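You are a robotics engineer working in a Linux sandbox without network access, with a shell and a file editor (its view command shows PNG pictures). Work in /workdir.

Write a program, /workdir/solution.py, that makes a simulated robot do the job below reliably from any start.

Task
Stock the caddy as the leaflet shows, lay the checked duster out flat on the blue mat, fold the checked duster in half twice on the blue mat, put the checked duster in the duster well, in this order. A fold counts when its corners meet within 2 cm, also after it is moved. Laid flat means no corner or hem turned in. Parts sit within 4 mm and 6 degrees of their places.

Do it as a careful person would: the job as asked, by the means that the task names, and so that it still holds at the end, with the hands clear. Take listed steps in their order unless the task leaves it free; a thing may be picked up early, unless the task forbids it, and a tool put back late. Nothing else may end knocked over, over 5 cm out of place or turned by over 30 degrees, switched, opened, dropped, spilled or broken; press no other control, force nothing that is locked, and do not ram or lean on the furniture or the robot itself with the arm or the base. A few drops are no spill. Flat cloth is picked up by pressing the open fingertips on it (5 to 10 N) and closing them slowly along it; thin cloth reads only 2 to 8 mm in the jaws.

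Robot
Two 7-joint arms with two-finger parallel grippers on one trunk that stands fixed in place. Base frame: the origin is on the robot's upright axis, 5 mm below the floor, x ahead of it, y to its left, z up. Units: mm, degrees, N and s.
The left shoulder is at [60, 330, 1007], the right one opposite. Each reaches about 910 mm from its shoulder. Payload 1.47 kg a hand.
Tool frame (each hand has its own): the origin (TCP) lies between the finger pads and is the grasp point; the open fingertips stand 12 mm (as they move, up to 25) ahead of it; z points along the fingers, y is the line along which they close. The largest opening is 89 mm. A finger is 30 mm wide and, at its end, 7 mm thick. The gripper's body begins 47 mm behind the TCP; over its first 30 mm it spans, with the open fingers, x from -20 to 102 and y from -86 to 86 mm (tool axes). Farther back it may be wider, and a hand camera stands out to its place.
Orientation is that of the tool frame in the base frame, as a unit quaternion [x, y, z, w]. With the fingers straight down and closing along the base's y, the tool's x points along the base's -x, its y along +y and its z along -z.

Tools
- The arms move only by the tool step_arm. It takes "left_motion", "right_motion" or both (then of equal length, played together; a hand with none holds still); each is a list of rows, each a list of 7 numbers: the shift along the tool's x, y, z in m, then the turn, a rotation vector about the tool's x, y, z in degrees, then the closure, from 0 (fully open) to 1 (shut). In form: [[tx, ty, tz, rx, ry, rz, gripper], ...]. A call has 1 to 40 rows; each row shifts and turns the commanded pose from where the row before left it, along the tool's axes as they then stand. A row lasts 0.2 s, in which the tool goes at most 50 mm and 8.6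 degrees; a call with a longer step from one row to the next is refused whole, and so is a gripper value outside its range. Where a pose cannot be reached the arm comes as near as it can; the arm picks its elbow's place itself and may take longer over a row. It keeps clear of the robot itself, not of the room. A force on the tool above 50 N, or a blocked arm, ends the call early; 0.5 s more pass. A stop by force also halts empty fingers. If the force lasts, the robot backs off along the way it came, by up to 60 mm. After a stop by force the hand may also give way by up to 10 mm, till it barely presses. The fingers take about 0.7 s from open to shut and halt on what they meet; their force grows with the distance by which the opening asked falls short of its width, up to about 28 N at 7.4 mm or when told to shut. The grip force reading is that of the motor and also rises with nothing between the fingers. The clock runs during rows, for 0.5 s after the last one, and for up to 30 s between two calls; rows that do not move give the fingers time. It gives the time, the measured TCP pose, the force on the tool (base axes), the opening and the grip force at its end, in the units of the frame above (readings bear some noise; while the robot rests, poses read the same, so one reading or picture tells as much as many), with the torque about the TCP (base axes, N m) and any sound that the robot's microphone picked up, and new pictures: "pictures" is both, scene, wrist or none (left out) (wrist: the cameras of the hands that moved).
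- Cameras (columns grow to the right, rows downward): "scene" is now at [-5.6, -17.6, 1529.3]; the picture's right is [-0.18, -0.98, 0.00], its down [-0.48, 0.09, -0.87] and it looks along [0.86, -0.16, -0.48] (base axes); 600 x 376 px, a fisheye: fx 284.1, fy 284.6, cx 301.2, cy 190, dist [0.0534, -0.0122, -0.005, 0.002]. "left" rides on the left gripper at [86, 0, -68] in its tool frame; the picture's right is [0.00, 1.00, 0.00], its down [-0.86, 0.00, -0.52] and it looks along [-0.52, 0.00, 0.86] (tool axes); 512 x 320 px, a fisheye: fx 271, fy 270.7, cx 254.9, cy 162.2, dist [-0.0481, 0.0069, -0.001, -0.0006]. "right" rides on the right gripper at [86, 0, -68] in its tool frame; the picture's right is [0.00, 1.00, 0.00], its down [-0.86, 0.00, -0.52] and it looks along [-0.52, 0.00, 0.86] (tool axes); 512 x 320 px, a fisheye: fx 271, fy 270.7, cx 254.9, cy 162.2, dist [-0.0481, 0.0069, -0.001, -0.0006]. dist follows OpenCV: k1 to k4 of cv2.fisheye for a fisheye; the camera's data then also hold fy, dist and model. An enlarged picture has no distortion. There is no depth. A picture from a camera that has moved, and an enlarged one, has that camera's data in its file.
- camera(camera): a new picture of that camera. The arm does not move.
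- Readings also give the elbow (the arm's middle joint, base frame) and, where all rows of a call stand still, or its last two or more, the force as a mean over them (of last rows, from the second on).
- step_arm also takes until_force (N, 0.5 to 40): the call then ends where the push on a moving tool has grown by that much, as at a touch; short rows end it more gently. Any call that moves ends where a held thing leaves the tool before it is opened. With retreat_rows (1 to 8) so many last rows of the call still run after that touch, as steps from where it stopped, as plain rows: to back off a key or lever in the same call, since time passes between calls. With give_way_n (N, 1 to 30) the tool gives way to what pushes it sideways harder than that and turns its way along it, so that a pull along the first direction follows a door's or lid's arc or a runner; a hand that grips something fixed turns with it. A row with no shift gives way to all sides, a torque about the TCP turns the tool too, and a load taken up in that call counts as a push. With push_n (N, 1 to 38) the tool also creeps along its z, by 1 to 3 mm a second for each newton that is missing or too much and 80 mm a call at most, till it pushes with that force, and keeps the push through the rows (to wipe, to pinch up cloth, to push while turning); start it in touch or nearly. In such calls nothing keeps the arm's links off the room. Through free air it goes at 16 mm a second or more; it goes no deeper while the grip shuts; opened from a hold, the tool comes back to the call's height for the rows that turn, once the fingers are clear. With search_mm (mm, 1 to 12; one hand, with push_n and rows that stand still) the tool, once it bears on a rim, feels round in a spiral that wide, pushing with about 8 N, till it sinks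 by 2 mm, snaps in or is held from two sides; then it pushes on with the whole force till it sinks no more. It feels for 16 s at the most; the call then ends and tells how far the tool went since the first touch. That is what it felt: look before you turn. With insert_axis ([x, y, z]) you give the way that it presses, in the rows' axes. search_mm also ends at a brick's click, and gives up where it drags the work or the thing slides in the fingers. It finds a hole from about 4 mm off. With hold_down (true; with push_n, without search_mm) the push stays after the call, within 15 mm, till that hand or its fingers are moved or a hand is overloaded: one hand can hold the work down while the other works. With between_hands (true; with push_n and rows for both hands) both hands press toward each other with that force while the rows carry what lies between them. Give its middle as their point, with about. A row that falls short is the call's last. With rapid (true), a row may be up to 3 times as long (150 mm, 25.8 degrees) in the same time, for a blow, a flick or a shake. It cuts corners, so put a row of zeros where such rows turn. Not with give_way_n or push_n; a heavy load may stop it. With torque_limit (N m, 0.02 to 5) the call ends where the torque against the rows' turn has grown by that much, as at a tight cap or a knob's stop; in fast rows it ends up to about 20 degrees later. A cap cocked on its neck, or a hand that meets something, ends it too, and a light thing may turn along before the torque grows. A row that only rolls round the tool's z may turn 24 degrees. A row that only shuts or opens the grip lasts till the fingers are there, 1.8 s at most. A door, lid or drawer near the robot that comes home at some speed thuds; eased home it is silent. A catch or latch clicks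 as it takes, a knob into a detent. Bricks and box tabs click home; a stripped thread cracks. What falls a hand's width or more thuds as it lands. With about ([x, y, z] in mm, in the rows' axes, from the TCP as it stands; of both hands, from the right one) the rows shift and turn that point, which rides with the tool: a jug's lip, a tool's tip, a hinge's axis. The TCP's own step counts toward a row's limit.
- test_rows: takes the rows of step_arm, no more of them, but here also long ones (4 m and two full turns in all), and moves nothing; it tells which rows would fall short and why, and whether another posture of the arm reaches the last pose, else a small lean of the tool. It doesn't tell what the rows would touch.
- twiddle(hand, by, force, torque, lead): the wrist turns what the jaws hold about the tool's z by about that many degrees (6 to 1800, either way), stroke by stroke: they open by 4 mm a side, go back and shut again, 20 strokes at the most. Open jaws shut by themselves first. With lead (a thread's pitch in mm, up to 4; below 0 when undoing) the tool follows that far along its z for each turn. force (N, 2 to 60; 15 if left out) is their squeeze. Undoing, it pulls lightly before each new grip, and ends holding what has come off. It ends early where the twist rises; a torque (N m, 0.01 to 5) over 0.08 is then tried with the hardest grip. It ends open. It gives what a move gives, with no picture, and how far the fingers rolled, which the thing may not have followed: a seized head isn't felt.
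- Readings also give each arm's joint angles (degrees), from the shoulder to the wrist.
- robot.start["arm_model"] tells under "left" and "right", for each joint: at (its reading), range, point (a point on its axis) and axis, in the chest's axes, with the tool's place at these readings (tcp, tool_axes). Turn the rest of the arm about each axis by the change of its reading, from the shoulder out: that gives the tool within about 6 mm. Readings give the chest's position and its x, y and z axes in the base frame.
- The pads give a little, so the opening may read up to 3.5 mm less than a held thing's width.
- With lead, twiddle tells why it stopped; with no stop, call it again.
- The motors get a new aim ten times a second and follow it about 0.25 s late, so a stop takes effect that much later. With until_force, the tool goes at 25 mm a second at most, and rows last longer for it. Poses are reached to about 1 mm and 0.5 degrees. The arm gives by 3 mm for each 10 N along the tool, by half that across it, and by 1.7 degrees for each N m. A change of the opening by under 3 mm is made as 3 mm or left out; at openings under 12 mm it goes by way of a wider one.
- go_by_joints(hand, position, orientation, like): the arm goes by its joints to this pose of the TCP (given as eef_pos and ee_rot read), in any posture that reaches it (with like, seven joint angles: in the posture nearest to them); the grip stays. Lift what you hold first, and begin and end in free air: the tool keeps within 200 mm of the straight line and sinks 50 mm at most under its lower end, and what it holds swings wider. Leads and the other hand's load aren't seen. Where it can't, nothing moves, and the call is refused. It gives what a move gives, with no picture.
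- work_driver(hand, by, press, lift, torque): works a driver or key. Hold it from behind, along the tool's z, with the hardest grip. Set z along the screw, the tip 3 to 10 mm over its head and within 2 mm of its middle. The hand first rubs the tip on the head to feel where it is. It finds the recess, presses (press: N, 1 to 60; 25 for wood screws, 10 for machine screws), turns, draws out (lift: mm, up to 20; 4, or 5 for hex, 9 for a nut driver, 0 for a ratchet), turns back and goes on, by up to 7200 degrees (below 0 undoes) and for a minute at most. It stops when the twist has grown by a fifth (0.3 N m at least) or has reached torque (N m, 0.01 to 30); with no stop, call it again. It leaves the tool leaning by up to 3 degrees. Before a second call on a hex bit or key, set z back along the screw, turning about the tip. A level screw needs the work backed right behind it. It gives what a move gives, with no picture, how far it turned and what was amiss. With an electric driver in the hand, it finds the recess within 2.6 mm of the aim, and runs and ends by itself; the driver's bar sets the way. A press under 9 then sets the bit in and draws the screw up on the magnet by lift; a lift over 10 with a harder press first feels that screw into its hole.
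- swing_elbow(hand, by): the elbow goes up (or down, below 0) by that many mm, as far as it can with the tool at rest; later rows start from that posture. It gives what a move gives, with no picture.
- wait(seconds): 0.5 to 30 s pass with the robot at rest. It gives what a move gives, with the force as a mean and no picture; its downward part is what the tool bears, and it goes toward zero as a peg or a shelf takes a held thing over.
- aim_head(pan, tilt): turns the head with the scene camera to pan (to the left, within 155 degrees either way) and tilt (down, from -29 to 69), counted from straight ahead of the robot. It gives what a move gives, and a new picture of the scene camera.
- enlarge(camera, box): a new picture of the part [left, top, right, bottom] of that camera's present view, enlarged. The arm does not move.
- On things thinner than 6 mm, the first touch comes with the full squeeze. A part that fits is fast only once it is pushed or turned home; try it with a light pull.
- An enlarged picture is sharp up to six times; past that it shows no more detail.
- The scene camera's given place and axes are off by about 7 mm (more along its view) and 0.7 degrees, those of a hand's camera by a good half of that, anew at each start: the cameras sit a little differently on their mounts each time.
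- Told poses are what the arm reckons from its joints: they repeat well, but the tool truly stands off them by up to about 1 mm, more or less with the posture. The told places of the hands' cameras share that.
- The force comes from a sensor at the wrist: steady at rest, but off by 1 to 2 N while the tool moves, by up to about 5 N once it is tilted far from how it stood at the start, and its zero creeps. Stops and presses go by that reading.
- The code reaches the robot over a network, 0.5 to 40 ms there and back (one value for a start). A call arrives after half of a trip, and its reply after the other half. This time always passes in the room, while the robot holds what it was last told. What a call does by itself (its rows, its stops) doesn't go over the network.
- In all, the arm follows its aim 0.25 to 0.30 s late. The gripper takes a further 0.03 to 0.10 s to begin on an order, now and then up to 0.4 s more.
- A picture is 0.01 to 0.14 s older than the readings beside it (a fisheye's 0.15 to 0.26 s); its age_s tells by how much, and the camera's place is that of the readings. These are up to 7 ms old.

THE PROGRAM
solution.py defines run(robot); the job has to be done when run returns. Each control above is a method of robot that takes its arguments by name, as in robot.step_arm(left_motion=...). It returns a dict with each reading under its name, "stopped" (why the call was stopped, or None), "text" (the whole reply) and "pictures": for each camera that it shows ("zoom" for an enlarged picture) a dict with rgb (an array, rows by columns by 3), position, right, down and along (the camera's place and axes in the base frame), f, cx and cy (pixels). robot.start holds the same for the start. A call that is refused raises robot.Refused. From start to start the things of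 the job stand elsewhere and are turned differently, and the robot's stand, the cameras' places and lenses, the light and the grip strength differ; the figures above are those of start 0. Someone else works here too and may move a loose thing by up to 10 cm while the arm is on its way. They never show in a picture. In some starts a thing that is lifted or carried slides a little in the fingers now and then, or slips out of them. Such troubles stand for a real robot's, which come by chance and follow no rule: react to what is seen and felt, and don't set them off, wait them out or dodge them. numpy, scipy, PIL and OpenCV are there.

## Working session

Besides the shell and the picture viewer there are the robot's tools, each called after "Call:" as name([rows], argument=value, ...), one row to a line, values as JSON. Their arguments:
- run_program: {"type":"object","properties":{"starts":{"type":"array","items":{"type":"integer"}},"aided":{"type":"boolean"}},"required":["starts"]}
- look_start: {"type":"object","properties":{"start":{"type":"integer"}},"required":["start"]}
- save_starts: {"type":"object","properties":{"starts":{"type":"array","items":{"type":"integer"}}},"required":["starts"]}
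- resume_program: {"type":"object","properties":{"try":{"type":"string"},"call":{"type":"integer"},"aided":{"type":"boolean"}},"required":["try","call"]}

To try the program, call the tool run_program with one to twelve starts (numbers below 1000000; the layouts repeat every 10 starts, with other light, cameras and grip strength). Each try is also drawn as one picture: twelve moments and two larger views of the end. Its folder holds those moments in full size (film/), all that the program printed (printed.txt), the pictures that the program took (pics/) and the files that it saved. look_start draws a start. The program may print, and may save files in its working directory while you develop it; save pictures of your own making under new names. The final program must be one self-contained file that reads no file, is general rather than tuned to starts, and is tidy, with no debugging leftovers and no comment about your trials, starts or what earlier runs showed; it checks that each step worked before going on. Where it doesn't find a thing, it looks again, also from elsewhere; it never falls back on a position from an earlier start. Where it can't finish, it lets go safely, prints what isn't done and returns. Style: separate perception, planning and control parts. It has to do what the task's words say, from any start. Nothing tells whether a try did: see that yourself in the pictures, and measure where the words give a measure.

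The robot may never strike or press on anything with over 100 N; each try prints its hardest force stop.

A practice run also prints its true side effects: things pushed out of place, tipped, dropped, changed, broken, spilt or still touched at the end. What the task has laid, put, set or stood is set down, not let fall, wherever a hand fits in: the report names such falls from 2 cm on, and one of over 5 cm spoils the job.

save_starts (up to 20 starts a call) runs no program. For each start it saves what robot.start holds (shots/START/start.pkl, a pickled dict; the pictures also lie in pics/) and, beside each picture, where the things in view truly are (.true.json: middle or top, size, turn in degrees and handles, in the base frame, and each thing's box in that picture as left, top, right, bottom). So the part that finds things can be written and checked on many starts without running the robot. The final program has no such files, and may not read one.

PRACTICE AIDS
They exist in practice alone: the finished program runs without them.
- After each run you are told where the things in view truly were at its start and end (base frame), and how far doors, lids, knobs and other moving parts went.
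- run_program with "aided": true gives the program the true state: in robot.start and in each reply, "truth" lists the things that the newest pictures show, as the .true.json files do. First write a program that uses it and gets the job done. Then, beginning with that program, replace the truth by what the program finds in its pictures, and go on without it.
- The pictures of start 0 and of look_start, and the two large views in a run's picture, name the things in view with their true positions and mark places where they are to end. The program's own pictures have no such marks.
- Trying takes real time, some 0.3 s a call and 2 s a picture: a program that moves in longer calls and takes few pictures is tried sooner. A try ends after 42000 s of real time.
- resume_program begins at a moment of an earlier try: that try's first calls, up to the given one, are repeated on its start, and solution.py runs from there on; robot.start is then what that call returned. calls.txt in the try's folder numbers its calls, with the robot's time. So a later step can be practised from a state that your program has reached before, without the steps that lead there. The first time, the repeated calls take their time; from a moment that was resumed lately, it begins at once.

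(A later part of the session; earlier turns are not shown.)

```bash
cd /workdir && cat src/p3_see.py src/p4_parts.py
```

```text
# ======================================================================================
# Perception: pictures, edges and model fitting
# ======================================================================================

def told_pose(picture):
    axes = np.array([picture["right"], picture["down"], picture["along"]], float).T
    return Pose(picture["position"], Rotation.from_matrix(axes).as_matrix())


def fisheye_pixel(lens, local):
    """Where a point in the camera's frame shows in its whole (fisheye) picture."""
    off_axis = np.arctan2(norm(local[:2]), local[2])
    radius = lens["f"] * off_axis * np.polyval([*lens.get("dist", [])[::-1], 1], off_axis ** 2)
    return vec(lens["cx"], lens["cy"]) + radius * unit(local[:2])


class View:
    """An enlarged (pinhole) picture with its camera's pose, corrected for the mounting error."""

    def __init__(self, picture, mount=np.zeros(6), white=np.ones(3), screens=()):
        self.raw = picture["rgb"].astype(np.float32)
        self.told = told_pose(picture)
        self.f, self.centre = picture["f"], vec(picture["cx"], picture["cy"])
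        self.screens = list(screens)
        self.correct(mount)
        self.balance(white)

    def correct(self, mount):
        self.pose = self.told.nudged(mount)

    def balance(self, white):
        self.rgb = self.raw / np.asarray(white, np.float32)
        hsv = cv2.cvtColor(cv2.GaussianBlur(self.rgb, (0, 0), 0.8), cv2.COLOR_RGB2HSV)
        self.hue, self.saturation, self.value = cv2.split(hsv)
        self.likenesses = {}

    def project(self, points):
        local = self.pose.local(points)
        return self.centre + self.f * local[..., :2] / np.maximum(local[..., 2:], 1.0)

    def rays(self, pixels):
        flat = (np.asarray(pixels, float) - self.centre) / self.f
        return unit(np.concatenate([flat, np.ones_like(flat[..., :1])], -1) @ self.pose.R.T)

    def on_level(self, pixels, z):
        """Where the rays through these pixels meet the level z."""
        rays = self.rays(pixels)
        return self.pose.p + rays * ((z - self.pose.p[2]) / np.minimum(rays[..., 2:], -1e-3))

    def within(self, pixels, margin=3):
        limit = vec(*self.raw.shape[1::-1]) - 1 - margin
        return np.all((pixels > margin) & (pixels < limit), -1)

    def scale_at(self, points):
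        """Pixels per mm."""
        return self.f / np.maximum(self.pose.local(points)[..., 2], 1.0)

    def sees(self, points, boxes=()):
        """Which points lie in the picture, hidden neither by the boxes nor by the hands."""
        offset = points - self.pose.p
        rays, reach = unit(offset), norm(offset)
        seen = self.within(self.project(points))
        for box in [*boxes, *self.screens]:
            seen &= box.hit(self.pose.p, rays) > reach - 0.5
        return seen

    def plan(self, image, frame, half, step):
        """The image drawn onto the x-y plane of frame: rows run along x and columns along y."""
        shape = (2 * np.asarray(half) / step).astype(int) + 1
        basis = np.column_stack([frame.R[:, 1] * step, frame.R[:, 0] * step,
                                 frame([-half[0], -half[1], 0]) - self.pose.p])
        lens = np.array([[self.f, 0, self.centre[0]], [0, self.f, self.centre[1]], [0, 0, 1]])
        return cv2.warpPerspective(np.asarray(image, np.float32), lens @ self.pose.R.T @ basis,
                                   (int(shape[1]), int(shape[0])), flags=cv2.INTER_LINEAR | cv2.WARP_INVERSE_MAP)

    def likeness(self, colour):
        """How well each pixel matches a named colour, from 0 to 1."""
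        if colour not in self.likenesses:
            hue, spread, low, high = COLOURS[colour]
            fit = np.minimum.reduce([(spread - np.abs(wrap(self.hue - hue))) / 6, (self.saturation - low) / 0.06,
                                     (high - self.saturation) / 0.06, (self.value - 8) / 6])
            self.likenesses[colour] = np.clip(0.5 + fit, 0, 1).astype(np.float32)
        return self.likenesses[colour]


def sample(image, pixels):
    """Interpolated values of an image at pixel positions of any shape."""
    pixels = np.asarray(pixels, np.float32)
    flat = pixels.reshape(-1, 2)
    padded = np.zeros((len(flat) // 1024 + 1, 1024, 2), np.float32)
    padded.reshape(-1, 2)[:len(flat)] = flat
    values = cv2.remap(image, padded, None, cv2.INTER_LINEAR, borderMode=cv2.BORDER_REPLICATE)
    return values.reshape(-1, *image.shape[2:])[:len(flat)].reshape(pixels.shape[:-1] + image.shape[2:])


def white_point(view):
    """The camera's colour cast, taken from the bright, nearly grey surfaces in view."""
    pixels = cv2.GaussianBlur(view.raw, (0, 0), 2).reshape(-1, 3)
    darkest = pixels.min(1)
    grey = (darkest > 0.62 * pixels.max(1)) & (pixels.max(1) < 250)
    if grey.sum() < 500:
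        return np.ones(3)
    bright = pixels[grey & (darkest > 0.7 * np.percentile(darkest[grey], 98))]
    return np.median(bright / bright.mean(1, keepdims=True), axis=0)


def edge_normals(view, points, directions):
    pixels = view.project(points)
    along = unit(view.project(points + directions) - pixels)
    return pixels, np.stack([-along[:, 1], along[:, 0]], -1)


def find_edges(view, pixels, normals, reach, inside=None, leeway=0.0):
    """Searches up to reach pixels along each normal for a colour step; gives its place and contrast.

    With inside, a likeness picture, steps count by how far that likeness falls along the normal, plus leeway.
    """
    if len(pixels) == 0:
        return pixels, np.zeros(0)
    steps = np.arange(-np.ceil(reach) - 2, np.ceil(reach) + 2.1, 0.5)
    line = pixels[:, None] + steps[None, :, None] * normals[:, None]
    side = normals[:, None, ::-1] * [1, -1]
    profile = np.mean([sample(view.rgb, line + k * side) for k in (-2, -1, 0, 1, 2)], axis=0)
    slope = 2 * norm(ndimage.gaussian_filter1d(profile, 1.4, axis=1, order=1, mode="nearest"))
    peak = (slope >= np.roll(slope, 1, 1)) & (slope > np.roll(slope, -1, 1)) & (np.abs(steps) <= reach)
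    score = np.sqrt(slope) * peak * np.exp(-0.7 * (steps / reach) ** 2)
    if inside is not None:
        like = sample(inside, line)
        score *= np.clip(np.roll(like, 4, 1) - np.roll(like, -4, 1), 0.0, 0.5) + leeway
    rows, best = np.arange(len(pixels)), np.clip(score.argmax(1), 1, len(steps) - 2)
    before, at, after = (slope[rows, best + k] for k in (-1, 0, 1))
    offset = steps[best] + np.clip(0.25 * (before - after) / np.minimum(before - 2 * at + after, -1e-6), -0.5, 0.5)
    contrast = (score[rows, best] > 0) * at / (norm(profile[rows, best]) + 40)
    return pixels + offset[:, None] * normals, contrast


def solve(residuals, start, prior, scale, rounds=3):
    """Robust Gauss-Newton steps; each parameter is held near zero with its prior deviation."""
    x, hold = np.array(start, float), 1 / np.asarray(prior, float) ** 2
    for _ in range(rounds):
        r = residuals(x)
        slopes = np.stack([(residuals(x + 0.01 * e) - r) / 0.01 for e in np.eye(len(x))], -1)
        weighted = slopes.T / (1 + (r / scale) ** 2) ** 2
        x -= np.linalg.solve(weighted @ slopes + np.diag(hold), weighted @ r + hold * x)
    return x


class Outline:
    """Where the rims of a model were found in a view."""

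    def __init__(self, view, frame, rims, reach, others=()):
        parts, self.expected = [], 0
        for rim in rims:
            points, outward = rim.points()
            seen = view.sees(frame(points), others)
            points, outward = points[seen], outward[seen]
            pixels, normals = edge_normals(view, frame(points), np.cross(outward, UP) @ frame.R.T)
            normals *= np.sign(np.sum(normals * (view.project(frame(points + outward)) - pixels), -1))[:, None]
            inside = np.log(view.value + 10) if rim.mark == "bright" else view.likeness(rim.mark)
            found, contrast = find_edges(view, pixels, normals * rim.sign, reach, inside, rim.leeway)
            parts.append([part[contrast > 0.025] for part in (points, found, normals)])
            self.expected += len(points)
        self.view = view
        self.points, self.found, self.normals = map(np.vstack, zip(*parts))

    def misses(self, frame):
        return np.sum((self.view.project(frame(self.points)) - self.found) * self.normals, -1)

    def support(self, frame):
        """The share of the expected border that lies where the model puts it."""
        return float(np.sum(np.abs(self.misses(frame)) < 1.2)) / max(self.expected, 30)


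def model_template(boxes, weights, ray, step):
    """How the boxes look along ray, drawn onto their frame's x-y plane: the borders of each weighted colour."""
    shadows = [(box.corners() - np.outer(box.corners()[:, 2], ray / ray[2]))[:, :2] for box in boxes]
    low, high = np.vstack(shadows).min(0) - 18, np.vstack(shadows).max(0) + 18
    owner = np.full(((high - low) / step).astype(int), -1, np.int16)
    for k in sorted(range(len(boxes)), key=lambda k: (boxes[k].pose.p[2] > 0, -boxes[k].pose.p @ ray)):
        cv2.fillConvexPoly(owner, cv2.convexHull((16 * (shadows[k] - low)[:, ::-1] / step).astype(np.int32)), k, shift=4)
    kinds = np.array([box.kind for box in boxes] + ["ground"])[owner]
    layers = np.dstack([(kinds == colour) * np.float32(weight) for colour, weight in weights.items()])
    return (layers - ndimage.gaussian_filter(layers, (3, 3, 0))) * (kinds != "")[..., None], low


def match_model(view, model, around, half, heights, yaws):
    """The level frame near around at which the model best matches the view's patches of colour."""
    step, best = 3.0, (-np.inf, None)
    template, low = model_template(model.boxes, model.weights, -around.local(view.pose.p), step)
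    patches = np.dstack([2 * view.likeness(colour) - 1 for colour in model.weights])
    for height, yaw in itertools.product(heights, yaws):
        frame = around.slid(vec(0, 0, height, yaw))
        scores = cv2.matchTemplate(view.plan(patches, frame, half, step), template, cv2.TM_CCORR)
        _, score, _, (column, row) = cv2.minMaxLoc(scores)
        if score > best[0]:
            best = score, frame * Pose([row * step - half[0] - low[0], column * step - half[1] - low[1], 0])
    return best[1]


def fit_model(view, frame, rims, reaches, prior=(30, 30, 30, 5), others=()):
    """Refines a level frame on one view's edges; gives it with its support."""
    change = np.zeros(4)
    for reach in reaches:
        outline = Outline(view, frame.slid(change), rims, reach, others)
        change = solve(lambda x: outline.misses(frame.slid(x)), change, prior, reach / 1.5)
    return frame.slid(change), outline.support(frame.slid(change))


def locate_model(view, model, around, heights, yaws):
    """A model's frame as one view puts it: matched by colour, then fitted to the edges from several starts."""
    guess = match_model(view, model, around, (290, 360), heights, yaws)
    fits = []
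    for shift in itertools.product((0, -5, 5), repeat=2):
        fits.append(fit_model(view, guess.slid(vec(*shift, 0, 0)), model.rims, (5, 3, 2) if any(shift) else (8, 5, 3, 2)))
        if fits[-1][1] > 0.85:
            break
    return max(fits, key=lambda fit: fit[1])


def fit_sights(views, models, seen_frames, frames, frame_prior):
    """Fits a camera's mounting error and a common shift of the frames; gives both, and their support.

    Each view shows a model that is presumed at its frame, and that this view alone puts at its seen frame.
    """
    def misses(x, outlines):
        for view in views:
            view.correct(x[:6])
        return np.concatenate([o.misses(frame.slid(x[6:])) for o, frame in zip(outlines, frames) if o])

    alone = [Outline(view, seen, model.rims, 2) for view, seen, model in zip(views, seen_frames, models)]
    prior, results = (*MOUNT_DEVIATION, *frame_prior), []
    for doubted in (None, *alone):
        x, outlines = np.zeros(10), [None if outline is doubted else outline for outline in alone]
        for scale in (100, 8, 3):
            x = solve(lambda y: misses(y, outlines), x, prior, scale)
        for reach in (4, 3, 2, 2):
            misses(x, outlines)
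            outlines = [Outline(v, frame.slid(x[6:]), m.rims, reach) for v, frame, m in zip(views, frames, models)]
            x = solve(lambda y: misses(y, outlines), x, prior, reach - 0.5)
        misses(x, outlines)
        results.append((x[:6], x[6:], min(o.support(frame.slid(x[6:])) for o, frame in zip(outlines, frames))))
        if results[-1][2] > 0.85:
            break
    return max(results, key=lambda result: result[2])


def calibrate(views, model, around, height_range):
    """A hand camera's mounting error, a model's frame and the support for both, from views in several postures."""
    fits = [locate_model(view, model, around, range(-height_range, height_range + 1, 8), (-2, 0, 2)) for view in views]
    best = max(fits, key=lambda fit: fit[1])[0]
    frame = best if height_range else Pose([*best.p[:2], around.p[2]], best.R)
    mount, change, support = fit_sights(views, [model] * len(views), [seen for seen, _ in fits], [frame] * len(views),
                                        (30, 30, height_range + 0.05, 5))
    return mount, frame.slid(change), support


def fit_mount(views, models, frames):
    """A camera's mounting error and its support, from views of models at known frames."""
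    seen = [locate_model(*sight, (-12, 0, 12), (-1, 0, 1))[0] for sight in zip(views, models, frames)]
    mount, _, support = fit_sights(views, models, seen, frames, (0.01,) * 4)
    return mount, support

# ======================================================================================
# Perception: the parts
# ======================================================================================

def fit_part(part, views, pose_of, prior, others, reaches):
    """Fits pose_of(x) to the edges in the views, searching within each of reaches (mm) in turn."""
    x = np.zeros(len(prior))
    for reach in reaches:
        pose, marks = pose_of(x), []
        for view in views:
            points, directions = part.contour(pose, view.pose.p)
            seen = view.sees(points, others)
            pixels, normals = edge_normals(view, points[seen], directions[seen])
            scale = view.scale_at(pose.p)
            found, contrast = find_edges(view, pixels, normals, max(2.0, reach * scale))
            clear = contrast > 0.015
            marks.append((view, pose.local(points[seen][clear]), found[clear], normals[clear] / np.sqrt(scale)))

        def misses(y):
            moved = pose_of(y)
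            return np.concatenate([np.sum((v.project(moved(p)) - f) * n, -1) for v, p, f, n in marks])

        x = solve(misses, x, prior, max(1.2, reach), rounds=2)
    return pose_of(x)


def colour_match(part, view, pose, others):
    """How much of the part's skin shows its colour, and how much darker its mark is (None if hidden)."""
    local, weights = part.skin(pose, view.pose.p)
    weights = weights * view.sees(pose(local), others)
    pixels = view.project(pose(local))
    marked = part.mark.distance(local) < 0 if part.mark else np.zeros(len(local), bool)
    if weights[~marked].sum() < 8:
        return 0.0, None
    fill = np.average(sample(view.likeness(part.colour), pixels), weights=weights * ~marked)
    if weights[marked].sum() < 4:
        return fill, None
    value = sample(view.value, pixels)
    return fill, 1 - np.percentile(value[marked & (weights > 0)], 40) / (np.median(value[~marked & (weights > 0)]) + 1)


def edge_match(part, view, pose, others):
    """The share of the part's visible edges that the picture shows."""
    points, directions = part.contour(pose, view.pose.p)
    seen = view.sees(points, others)
    pixels, normals = edge_normals(view, points[seen], directions[seen])
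    slack = max(1.2, (0.7 + part.rounding / 2) * view.scale_at(pose.p))
    found, contrast = find_edges(view, pixels, normals, 2 * slack)
    shown = np.clip(contrast / 0.015 - 0.7, 0, 1) * (norm(found - pixels) < slack)
    return shown.sum() / max(len(pixels), 0.35 * len(points))


def judge_part(part, views, pose, others, like=None):
    """Picks the way up that the part's mark shows, and scores the pose from 0 to 1."""
    def looks(option):
        matches = [colour_match(part, view, option, others) for view in views]
        darker = [d for _, d in matches if d is not None]
        return np.mean([f for f, _ in matches]) * (np.interp(np.mean(darker), (0.1, 0.6), (0.5, 1)) if darker else 0.9)

    def preference(option):
        if like is None:
            return 0.06 * option.R[2, 2]
        return 0.1 * option.R[:, 2] @ like.R[:, 2] + 0.01 * option.R[:, 0] @ like.R[:, 0]

    colour, pose = max(((looks(o), o) for o in part.lookalikes(pose)), key=lambda c: c[0] + preference(c[1]))
    return colour * np.mean([edge_match(part, view, pose, others) for view in views]), pose


def find_rectangles(view, colour, centre, half, size, count):
    """The likeliest level rectangles of this size and colour in the plane through centre, with their scores."""
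    step, found = 2.0, []
    rows, columns = np.round(np.asarray(size) / step).astype(int)
    smooth = cv2.GaussianBlur(view.rgb, (0, 0), max(0.8, 0.8 * float(view.scale_at(centre))))
    picture = np.dstack([np.log(smooth + 15), view.likeness(colour)])
    for yaw in range(0, 180, 6):
        frame = Pose(centre, turn_z(yaw))
        plan = view.plan(picture, frame, (half, half), step)
        across, along = (norm(cv2.Sobel(plan[..., :3], cv2.CV_32F, *order)) for order in ((0, 1), (1, 0)))
        ends = cv2.blur(np.clip(2 * (across - along), 0, 1), (columns - 2, 1)) + 0.08
        sides = cv2.blur(np.clip(2 * (along - across), 0, 1), (1, rows - 2)) + 0.08
        score = (np.roll(ends, rows // 2, 0) * np.roll(ends, rows // 2 - rows, 0) * np.roll(sides, columns // 2, 1)
                 * np.roll(sides, columns // 2 - columns, 1) * cv2.blur(plan[..., 3], (columns - 2, rows - 2)) ** 3)
        for _ in range(count):
            _, top, _, (column, row) = cv2.minMaxLoc(score)
            found.append((top ** 0.25, frame * Pose([row * step - half, column * step - half, 0])))
            cv2.circle(score, (column, row), 6, 0, -1)
    kept = []
    for score, frame in sorted(found, key=lambda f: -f[0]):
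        if len(kept) < count and score > 0.25 and all(norm(frame.p - other.p) > 10 for _, other in kept):
            kept.append((score, frame))
    return kept


def box_guesses(part, view, caddy, centre, half):
    """Poses in which a box-shaped part might rest near centre, found by its top face."""
    guesses = []
    for up in {size: axis for axis, size in enumerate(part.size)}.values():
        R = np.roll(np.eye(3), 2 - up, axis=0)
        size = R @ part.size
        for level in (TABLE_LEVEL, BOARD_LEVEL):
            top = vec(centre[0], centre[1], caddy.p[2] + level + size[2])
            for score, frame in find_rectangles(view, part.colour, top, half, size[:2], 3):
                guesses.append((score, frame * Pose([0, 0, -size[2] / 2], R)))
    return [pose for _, pose in sorted(guesses, key=lambda g: -g[0])[:8]]


def rod_guesses(part, view, caddy):
    """Poses in which the holder might stand or lie, found by the ends of the red patches."""
    count, labels, stats, _ = cv2.connectedComponentsWithStats((view.likeness(part.colour) > 0.5).astype(np.uint8))
    guesses = []
    for label in sorted(range(1, count), key=lambda k: -stats[k, cv2.CC_STAT_AREA])[:8]:
        pixels = np.argwhere(labels == label)[:, ::-1].astype(float)
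        middle = pixels.mean(0)
        if not 120 < len(pixels) / view.scale_at(view.on_level(middle, caddy.p[2] + 30)) ** 2 < 4000:
            continue
        way = np.linalg.svd(pixels - middle, full_matrices=False)[2][0]
        ends = middle + np.outer(np.percentile((pixels - middle) @ way, (1, 99)), way)
        for (tip, butt), level in itertools.product((ends, ends[::-1]), (TABLE_LEVEL, BOARD_LEVEL)):
            z = caddy.p[2] + level
            guesses.append(Pose(view.on_level(tip, z + 90) - 38 * UP))
            neck, axis = view.on_level(tip, z + 8), unit(view.on_level(tip, z + 8) - view.on_level(butt, z + 8))
            guesses.append(Pose(neck - 38 * axis, np.column_stack([UP, np.cross(axis, UP), axis])))
    return guesses


def follow_part(part, views, pose, others):
    """Refines a pose that is already near the truth; gives its score and the pose."""
    fitted = fit_part(part, views, pose.nudged, (2, 2, 2, 1, 1, 1), others, (4, 2.5, 1.5, 1))
    return judge_part(part, views, fitted, others, like=pose)


def search_part(part, view, caddy, centre, half, others):
    """Looks for a part in any resting pose within half of centre; gives the best score and pose."""
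    rod = isinstance(part, Rod)
    results = [(0.0, None)]
    for guess in rod_guesses(part, view, caddy) if rod else box_guesses(part, view, caddy, centre, half):
        longest = guess.R[:, part.size.argmax()]
        standing = abs(longest[2]) > 0.9
        for tilt in (0,) if standing else (0, -12, 12):
            start = Pose(guess.p, turn(tilt * np.cross(longest, UP)) @ guess.R)
            give = 2.0 if tilt else 0.3
            pose = fit_part(part, [view], lambda x: Pose(start.p + x[:3], turn(x[3:]) @ start.R),
                            (5, 5, 0.5, give, give, 5), others, (5, 3, 2, 1))
            score, pose = judge_part(part, [view], pose, others)
            results.append((score - 0.012 * abs(gap_below(part, pose, caddy)) - 0.02 * bool(tilt), pose))
    return max(results, key=lambda r: r[0])


def gap_below(part, pose, caddy):
    """How far the part would hover above the table, the board or the caddy's floor."""
    points = caddy.local(part.box(pose).edge_points(5)[0])
    ground = np.full(len(points), float(TABLE_LEVEL))
    for box in (BOARD, CADDY[0]):
        over = np.all(np.abs(box.pose.local(points))[:, :2] < box.size[:2] / 2, -1)
        ground[over] = box.pose.p[2] + box.size[2] / 2
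    return float((points[:, 2] - ground).min())


def held_part(part, view, tool, hold, others):
    """Where a part sits in the jaws (in the tool's frame), which may differ from hold by a slip along the pads."""
    results = []
    for slip in itertools.product((0, -7, 7), (0, 8), (0, -9, 9)):
        def pose_of(x):
            return tool * Pose(x[:3] + [slip[0], 0, slip[1]], turn(x[3:] + [0, slip[2], 0])) * hold

        pose = fit_part(part, [view], pose_of, (3, 0.3, 3, 0.2, 2, 0.2), others, (4, 2.5, 1.5, 1, 0.7))
        results.append((edge_match(part, view, pose, others) * colour_match(part, view, pose, others)[0], pose))
        if results[-1][0] > 0.75:
            break
    score, pose = max(results, key=lambda r: r[0])
    return score, tool.inverse() * pose
```

```bash
cd /workdir && cat src/p5_cloth.py src/p6_plan.py src/p75_clothplan.py
```

```text
# ======================================================================================
# Perception: the duster
# ======================================================================================

@dataclass
class Tip:
    """A pointed place of the duster's outline, the direction into the cloth, and how much of the point is missing."""
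    p: np.ndarray
    inward: np.ndarray
    bluntness: float = 0.0


class Silhouette:
    """The duster as a view shows it on a level plane, drawn with one pixel per mm.

    It is looked for within half (x, y) of the frame's origin, where the ground is blue, green or grey.
    """

    def __init__(self, view, frame, half):
        self.view, self.frame, self.half = view, frame, np.asarray(half, float)
        self.rgb = view.plan(view.rgb, frame.shifted(2 * UP), self.half, 1.0)
        red, green, blue = cv2.split(cv2.GaussianBlur(self.rgb, (0, 0), 0.9))
        warm = (red - blue > 0.25 * (red + blue) + 3) & (red > 0.8 * green)
        warm = cv2.morphologyEx(warm.astype(np.uint8), cv2.MORPH_OPEN, np.ones((3, 3), np.uint8))
        warm = cv2.morphologyEx(warm, cv2.MORPH_CLOSE, cv2.getStructuringElement(cv2.MORPH_ELLIPSE, (9, 9)))
        contours = cv2.findContours(warm, cv2.RETR_EXTERNAL, cv2.CHAIN_APPROX_NONE)[0]
        contour = max(contours, key=cv2.contourArea, default=np.zeros((1, 1, 2), np.int32))
        self.share = cv2.contourArea(contour) / DUSTER_SIZE ** 2
        self.mask = cv2.drawContours(np.zeros_like(warm), [contour], -1, 1, -1)
        self.outline = self.points_at(even_loop(contour[:, 0].astype(float)))
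        self.middle = self.outline.mean(0)
        self.weave = weave_directions(green / (red + 1), self.mask)

    def points_at(self, pixels):
        return self.frame(np.insert(pixels[..., ::-1] - self.half, 2, 0, axis=-1))

    def pixels_at(self, points):
        return (self.frame.local(points)[..., :2] + self.half)[..., ::-1]

    def tip_at(self, index):
        ahead, behind = (self.outline[(index + s * np.arange(20, 45)) % len(self.outline)].mean(0) for s in (1, -1))
        point = self.outline[index]
        return Tip(point, unit(np.cross(UP, unit(ahead - point) - unit(behind - point))))

    def tips(self, arm=22):
        """The places where the outline turns outward by more than 30 degrees."""
        ahead, behind = (unit(np.roll(self.outline, -k, 0) - self.outline) for k in (arm, -arm))
        bend = np.degrees(np.arctan2(np.cross(-behind, ahead)[:, 2], np.sum(-behind * ahead, -1)))
        peaks = np.flatnonzero((bend > 30) & (bend == ndimage.maximum_filter1d(bend, 2 * arm, mode="wrap")))
        return [self.tip_at(index) for index in peaks]

    def extreme(self, way):
        return self.tip_at((self.outline @ way).argmax())

    def refind(self, tip, reach):
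        """The tip as this view shows it: the outline's outermost point near there, or None."""
        offset = self.outline - tip.p
        outward = -offset @ tip.inward - 0.3 * np.abs(offset @ np.cross(UP, tip.inward))
        best = np.where(norm(offset) < reach + 5, outward, -np.inf).argmax()
        if norm(offset[best]) >= reach:
            return None
        depths = np.arange(25, 50, 2.0)
        across = self.outline[best] + depths[:, None, None] * tip.inward + np.outer(range(-90, 91), np.cross(UP, tip.inward))
        widths = sample(self.mask.astype(np.float32), self.pixels_at(across)).sum(1)
        return Tip(self.outline[best], tip.inward, float(np.median(widths / 2 - depths)))

    def corners(self):
        """The corners of the four-sided figure that fits the outline: near right, far right, far left, near left."""
        points = self.frame.local(self.outline)[:, :2].astype(np.float32)
        quad = cv2.boxPoints(cv2.minAreaRect(points))
        quad = quad[::-1] if cv2.contourArea(quad, oriented=True) < 0 else quad
        for _ in range(3):
            lines = [fit_side(points, a, b) for a, b in zip(quad, np.roll(quad, -1, 0))]
            crossings = np.cross(np.roll(lines, 1, 0), lines)
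            if np.abs(crossings[:, 2]).min() > 0.5:
                quad = crossings[:, :2] / crossings[:, 2:]
        quad = self.frame(np.insert(np.roll(quad, -quad.sum(1).argmin(), 0), 2, 0, axis=1))
        return [Tip(q, unit(unit(a - q) + unit(b - q))) for q, a, b in zip(quad, np.roll(quad, 1, 0), np.roll(quad, -1, 0))]

    def sides(self):
        """The lengths of the right, far, left and near side."""
        quad = np.array([corner.p for corner in self.corners])
        return norm(np.roll(quad, -1, 0) - quad)

    def gaps(self, points):
        """How far points lie from the outline."""
        return norm(np.asarray(points)[:, None] - self.outline[::2]).min(1)

    def raggedness(self):
        """The greatest distance from the sides of the four-sided figure to the outline."""
        quad = np.array([corner.p for corner in self.corners])
        return float(self.gaps(np.linspace(quad, np.roll(quad, -1, 0), 30)[3:-3].reshape(-1, 3)).max())

    def lies_open(self):
        """A hem that is turned in shortens two sides, or leaves a bay in the outline."""
        return self.share > 0.95 and self.sides().min() > DUSTER_SIZE - 12 and self.raggedness() < 12

    def hem_likeness(self, a, b):
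        """How well the stretch between two tips passes for a whole hem: that long, straight and along the checks."""
        length, line = norm(b.p - a.p), np.linspace(a.p, b.p, 60)
        inward = unit(np.cross(UP, b.p - a.p))
        inward *= np.sign(inward @ (self.middle - a.p))
        weave = sample(self.weave, self.pixels_at(line[:, None] + np.arange(8, 50, 2)[:, None] * inward)).reshape(-1, 2)
        aligned = weave.sum(0) @ toward(4 * (heading(b.p - a.p) - self.frame.yaw))[:2] / (norm(weave).sum() + 1e-9)
        beyond = np.ptp(self.outline[(self.outline - a.p) @ inward < 60] @ unit(b.p - a.p)) - length
        return (min(length, DUSTER_SIZE) / 100 - max(length - DUSTER_SIZE - 25, 0) / 30 - beyond / 100
                + 0.5 * aligned + 0.5 * np.mean(self.gaps(line) < 12))


def even_loop(pixels):
    """A closed contour, smoothed and spaced by one pixel; it runs anticlockwise as seen from above."""
    smooth = ndimage.gaussian_filter1d(pixels, 1.5, axis=0, mode="wrap")
    if cv2.contourArea(smooth.astype(np.float32), oriented=True) > 0:
        smooth = smooth[::-1]
    closed = np.vstack([smooth, smooth[:1]])
    along = np.r_[0, np.cumsum(norm(np.diff(closed, axis=0)))]
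    return np.stack([np.interp(np.arange(max(along[-1], 1)), along, values) for values in closed.T], -1)


def fit_side(points, a, b):
    """The line (in homogeneous form) through the points along the middle of the stretch from a to b."""
    way = unit(b - a)
    along, across = (points - a) @ way / max(norm(b - a), 1), (points - a) @ [-way[1], way[0]]
    near = points[(np.abs(along - 0.5) < 0.36) & (np.abs(across) < 45)]
    dx, dy, x, y = cv2.fitLine(near, cv2.DIST_HUBER, 0, 0.01, 0.01).ravel() if len(near) > 10 else (*way, *a)
    return vec(-dy, dx, x * dy - y * dx)


def weave_directions(greenness, mask):
    """For each pixel a vector at four times the heading of the red lines there, as long as they are strong."""
    slope = ndimage.gaussian_filter(greenness, 1.5, order=(1, 0)) + 1j * ndimage.gaussian_filter(greenness, 1.5, order=(0, 1))
    fourfold = slope ** 4 / (np.abs(slope) ** 2 + 1e-12) * cv2.erode(mask, np.ones((11, 11), np.uint8))
    return np.dstack([fourfold.real, fourfold.imag]).astype(np.float32)


def leaflet_foot(view, mat):
    """How far back (x in its frame) the mat is free of the leaflet."""
    white = view.plan(view.likeness("white"), mat, MAT_SIZE / 2 - [0, 6], 1.0) > 0.5
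    covered = ndimage.binary_opening(white, np.ones((5, 15))).any(1)
    return min([x for x in np.flatnonzero(covered) - MAT_SIZE[0] / 2 if x > 120], default=MAT_SIZE[0] / 2)


# ======================================================================================
# Planning: what the arms can reach
# ======================================================================================

SHOULDERS = {"left": vec(60, 330, 1007), "right": vec(60, -330, 1007)}
FINGERS_DOWN = np.diag([1.0, -1.0, -1.0])


def leaning(lean):
    """The turn that leans downward fingers toward the level vector lean, by its length."""
    return turn([lean[1], -lean[0], 0])


def tool_pose(p, yaw=0.0, lean=(0, 0)):
    """A tool pose whose camera side points along yaw."""
    return Pose(p, leaning(lean) @ turn_z(yaw) @ FINGERS_DOWN)


def azimuth(hand, point):
    return heading(point - SHOULDERS[hand])


def tool_coordinates(hand, pose, roll=0.0):
    """Position, yaw and lean of a tool pose, with the yaw that needs the wrist's roll nearest to roll."""
    along = pose.R[:, 2]
    lean = np.degrees(np.arccos(np.clip(-along[2], -1, 1))) * unit(along[:2])
    middle = azimuth(hand, pose.p) + roll
    return np.r_[pose.p, middle + wrap(heading(leaning(-lean) @ pose.R[:, 0]) - middle), lean]


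def wrist_roll(hand, pose):
    return tool_coordinates(hand, pose)[3] - azimuth(hand, pose.p)


def wrist_place(hand, pose):
    along = pose.R[:, 2]
    flange = pose.p - 247 * along
    inward = SHOULDERS[hand] - flange
    return flange + 76 * unit(inward - (inward @ along) * along)


def spare_reach(hand, pose):
    """How much farther the arm could stretch at this tool pose; negative if it is out of reach."""
    return 640 - float(norm(wrist_place(hand, pose) - SHOULDERS[hand]))


def wrist_bend(hand, pose):
    """The angle from the tool up to the forearm; where it passes zero, the wrist flips over."""
    arm = wrist_place(hand, pose) - SHOULDERS[hand]
    span = norm(arm)
    forearm = np.arcsin(arm[2] / span) - np.arccos(min((351 ** 2 + span ** 2 - 298 ** 2) / (2 * 351 * span), 1))
    return float(np.degrees(forearm - np.arctan2(pose.R[2, 2], pose.R[:2, 2] @ unit(arm[:2])))) - 13


def reachable(hand, pose):
    return spare_reach(hand, pose) >= 0 and wrist_bend(hand, pose) >= 8 and abs(wrist_roll(hand, pose)) <= 145


def within_reach(hand, pose):
    """The pose, leaned away from the shoulder by as little as brings it within reach."""
    for lean in range(0, 80, 2):
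        leaned = Pose(pose.p, leaning(lean * toward(azimuth(hand, pose.p))) @ pose.R)
        if spare_reach(hand, leaned) >= 0:
            break
    return leaned


PARKED = {"left": tool_pose([540, 600, 1100]), "right": tool_pose([540, -590, 1100])}
PARKED_JOINTS = [-30, 15, 0, 80, 0, 85, -30]
CLEAR_OF_MAT = {"left": tool_pose([600, 400, 1080]), "right": PARKED["right"]}


class Relief:
    """The heights of the things on the table, as a map with a margin round each of them."""
    CORNER, CELL, SHAPE = vec(200, -800), 2.0, (520, 900)

    def __init__(self, level, boxes, margin=4):
        self.heights = np.full(self.SHAPE, level, np.float32)
        for corners in sorted((box.corners() for box in boxes), key=lambda c: c[:, 2].max()):
            cells = 16 * (corners[:, :2] - self.CORNER)[:, ::-1] / self.CELL
            cv2.fillConvexPoly(self.heights, cv2.convexHull(cells.astype(np.int32)), corners[:, 2].max(), shift=4)
        across = 2 * int(margin / self.CELL) + 1
        self.heights = cv2.dilate(self.heights, cv2.getStructuringElement(cv2.MORPH_ELLIPSE, (across, across)))

    def clearance(self, points):
        cells = np.clip(np.rint((points[:, :2] - self.CORNER) / self.CELL), 0, np.subtract(self.SHAPE, 1)).astype(int)
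        return float((points[:, 2] - self.heights[cells[:, 0], cells[:, 1]]).min())

    def under_hand(self, pose, opening):
        """How far the hand could sink from this pose before it touches something."""
        return self.clearance(pose(hand_points(round(opening))))


@dataclass
class Option:
    """A pose that a hand could take, and how much speaks against it."""
    hand: str
    pose: Pose
    cost: float

    def balls(self):
        """The hand and the arm as balls (x, y, z, radius)."""
        wrist, shoulder = wrist_place(self.hand, self.pose), SHOULDERS[self.hand]
        elbow = (wrist + shoulder) / 2 + UP * np.sqrt(max(325 ** 2 - norm(wrist - shoulder) ** 2 / 4, 0))
        return np.vstack([np.column_stack([self.pose(HAND_BALLS[:, :3]), HAND_BALLS[:, 3]]),
                          np.insert(np.linspace([wrist, shoulder], elbow, 6).reshape(-1, 3), 3, ARM_RADIUS, axis=1)])


def arm_gap(a, b, rise=0):
    """The least distance between two arms, with the first raised by rise."""
    return float((norm(a.balls[:, None, :3] + rise * UP - b.balls[:, :3]) - a.balls[:, None, 3] - b.balls[:, 3]).min())


def choose(options, rises=(0,)):
    """The cheapest choice of one option for each hand in which the arms keep clear of each other."""
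    for choice in sorted(itertools.product(*options), key=lambda c: sum(option.cost for option in c)):
        if len(choice) == 1 or all(arm_gap(*choice, rise) > 20 for rise in rises):
            return {option.hand: option for option in choice}
    raise Trouble("the hands cannot get there")


def moving_order(starts, paths):
    """Whether the hands best follow their paths together or one after the other, as groups of hands."""
    def room(order):
        stands, gaps = {hand: [Option(hand, starts[hand], 0)] for hand in HANDS}, []
        for group in order:
            for hand in group:
                knots = [tool_coordinates(hand, within_reach(hand, pose)) for pose in (starts[hand], *paths[hand])]
                stands[hand] = [Option(hand, tool_pose(c[:3], c[3], c[4:]), 0)
                                for a, b in zip(knots, knots[1:]) for c in np.linspace(a, b, 9)[1:]]
            gaps += [arm_gap(*(s[min(k, len(s) - 1)] for s in stands.values())) for k in range(len(stands[group[0]]))]
            stands = {hand: s[-1:] for hand, s in stands.items()}
        return np.minimum(np.array(gaps) - 70, 0).min()

    return max([[list(paths)], *([[hand] for hand in order] for order in itertools.permutations(paths))], key=room)


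# ======================================================================================
# Planning: holding the duster
# ======================================================================================

PINCH_HOVER, PINCH_OVERHANG, RELEASE_OPENING = 70, 9, 16
DOUBLED_CLOTH = 1.25


@dataclass
class Pinch(Option):
    """A way to pinch the cloth: the fingers close along way and meet at point, while the hand moves by shift."""
    point: np.ndarray
    way: np.ndarray
    opening: float
    shift: np.ndarray
    tip: Tip = None

    @property
    def yaw(self):
        return tool_coordinates(self.hand, self.pose)[3]

    def yaw_for(self, way, point):
        """The yaw that turns the pinch this way at point, as far as the wrist rolls with ease."""
        ahead = azimuth(self.hand, point)
        return ahead + np.clip(wrap(self.yaw + heading(way) - heading(self.way) - ahead), -120, 120)

    def aimed_at(self, tip, deeper):
        """The same pinch for a tip that lies a little elsewhere, gathering so much more."""
        move = tip.p - self.tip.p + deeper * self.way
        return Pinch(self.hand, self.pose.shifted(move), self.cost, self.point + move, self.way, self.opening + deeper,
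                     self.shift + deeper / 2 * self.way, tip)

    def strain(self, way, point):
        """How hard it is on the wrist to turn the pinch this way at point."""
        roll = abs(wrap(self.yaw + heading(way) - heading(self.way) - azimuth(self.hand, point)))
        return 0.1 * roll + 0.6 * max(roll - 120, 0)


def pinch_options(hand, point, way, opening, relief, shift=np.zeros(3)):
    """The poses in which both fingertips stand on the mat for this pinch."""
    options = []
    for yaw, tilt in itertools.product(heading(way) + vec(-90, 90), range(-16, 53, 4)):
        R = tool_pose(point, yaw, tilt * toward(yaw)).R
        pose = Pose(point - R @ [-13 * np.clip(R[2, 0] / 0.17, -1, 1), 0, fingertip_lead(0)], R)
        opened = pose.shifted(-shift + (fingertip_lead(opening) - fingertip_lead(0)) * -R[:, 2])
        if reachable(hand, pose) and reachable(hand, opened) and relief.under_hand(opened, opening) > -4:
            options.append(Pinch(hand, pose, abs(tilt) + 0.1 * abs(wrist_roll(hand, pose)), point, way, opening, shift))
    return options


def tip_options(hand, tip, depth, relief, goal=None):
    """The ways to gather so much cloth at a tip against the inner finger. goal tells where the tip will go."""
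    options, opening = [], depth + PINCH_OVERHANG
    for skew in range(-45, 46, 15):
        way = turn_z(skew) @ tip.inward
        for pinch in pinch_options(hand, tip.p + 7 * tip.inward + (depth - 7) * way, way, opening, relief, opening / 2 * way):
            pinch.tip = tip
            pinch.cost += skew ** 2 / 40 + (pinch.strain(goal.inward, goal.p) if goal else 0)
            options.append(pinch)
    return options


def holding_options(pinch, point, yaw, relief, before):
    """The tool poses that hold the pinched cloth at point, with no part of the fingertips below it."""
    held, options = pinch.pose.local(pinch.point), []
    fingers = np.vstack([box.corners() for box in hand_boxes(RELEASE_OPENING)[:2]])
    leans = [np.zeros(2), *(size * toward(way)[:2] for size in range(6, 67, 6) for way in range(0, 360, 20))]
    for lean in leans:
        R = tool_pose(point, yaw, lean).R
        pose = Pose(at_height(point - R @ held, point[2] - (fingers @ R[2]).min()), R)
        if reachable(pinch.hand, pose) and relief.under_hand(pose, RELEASE_OPENING) > 0:
            options.append(Option(pinch.hand, pose, norm(lean) ** 2 + 0.5 * norm(lean - before) ** 2))
    return options


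def plan_route(pinches, stations, relief):
    """Tool paths that take the pinched cloth through stations: for each hand a list of (point, yaw)."""
    paths = {hand: [pinch.pose] for hand, pinch in pinches.items()}
    for step in zip(*(stations[hand] for hand in pinches)):
        chosen = choose([holding_options(pinch, *station, relief, tool_coordinates(hand, paths[hand][-1])[4:])
                         for (hand, pinch), station in zip(pinches.items(), step)])
        for hand, option in chosen.items():
            paths[hand].append(option.pose)
    return {hand: path[1:] for hand, path in paths.items()}


def peek_pose(hand, point):
    """A tool pose that puts the hand's camera straight above point."""
    yaw = azimuth(hand, point)
    for tilt in range(20, 60, 4):
        R = tool_pose(point, yaw, tilt * toward(yaw)).R
        pose = Pose(point + 210 * UP - R @ CAMERA_PLACE, R)
        if spare_reach(hand, pose) >= 0:
            break
    return pose


def fold_misfit(corners):
    """How far apart corners that lie like this would end up after a perfect first fold."""
    line = unit(corners[2] + corners[3] - corners[0] - corners[1])
    return max(abs((corners[1] - corners[0]) @ line), abs((corners[2] - corners[3]) @ line))
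```

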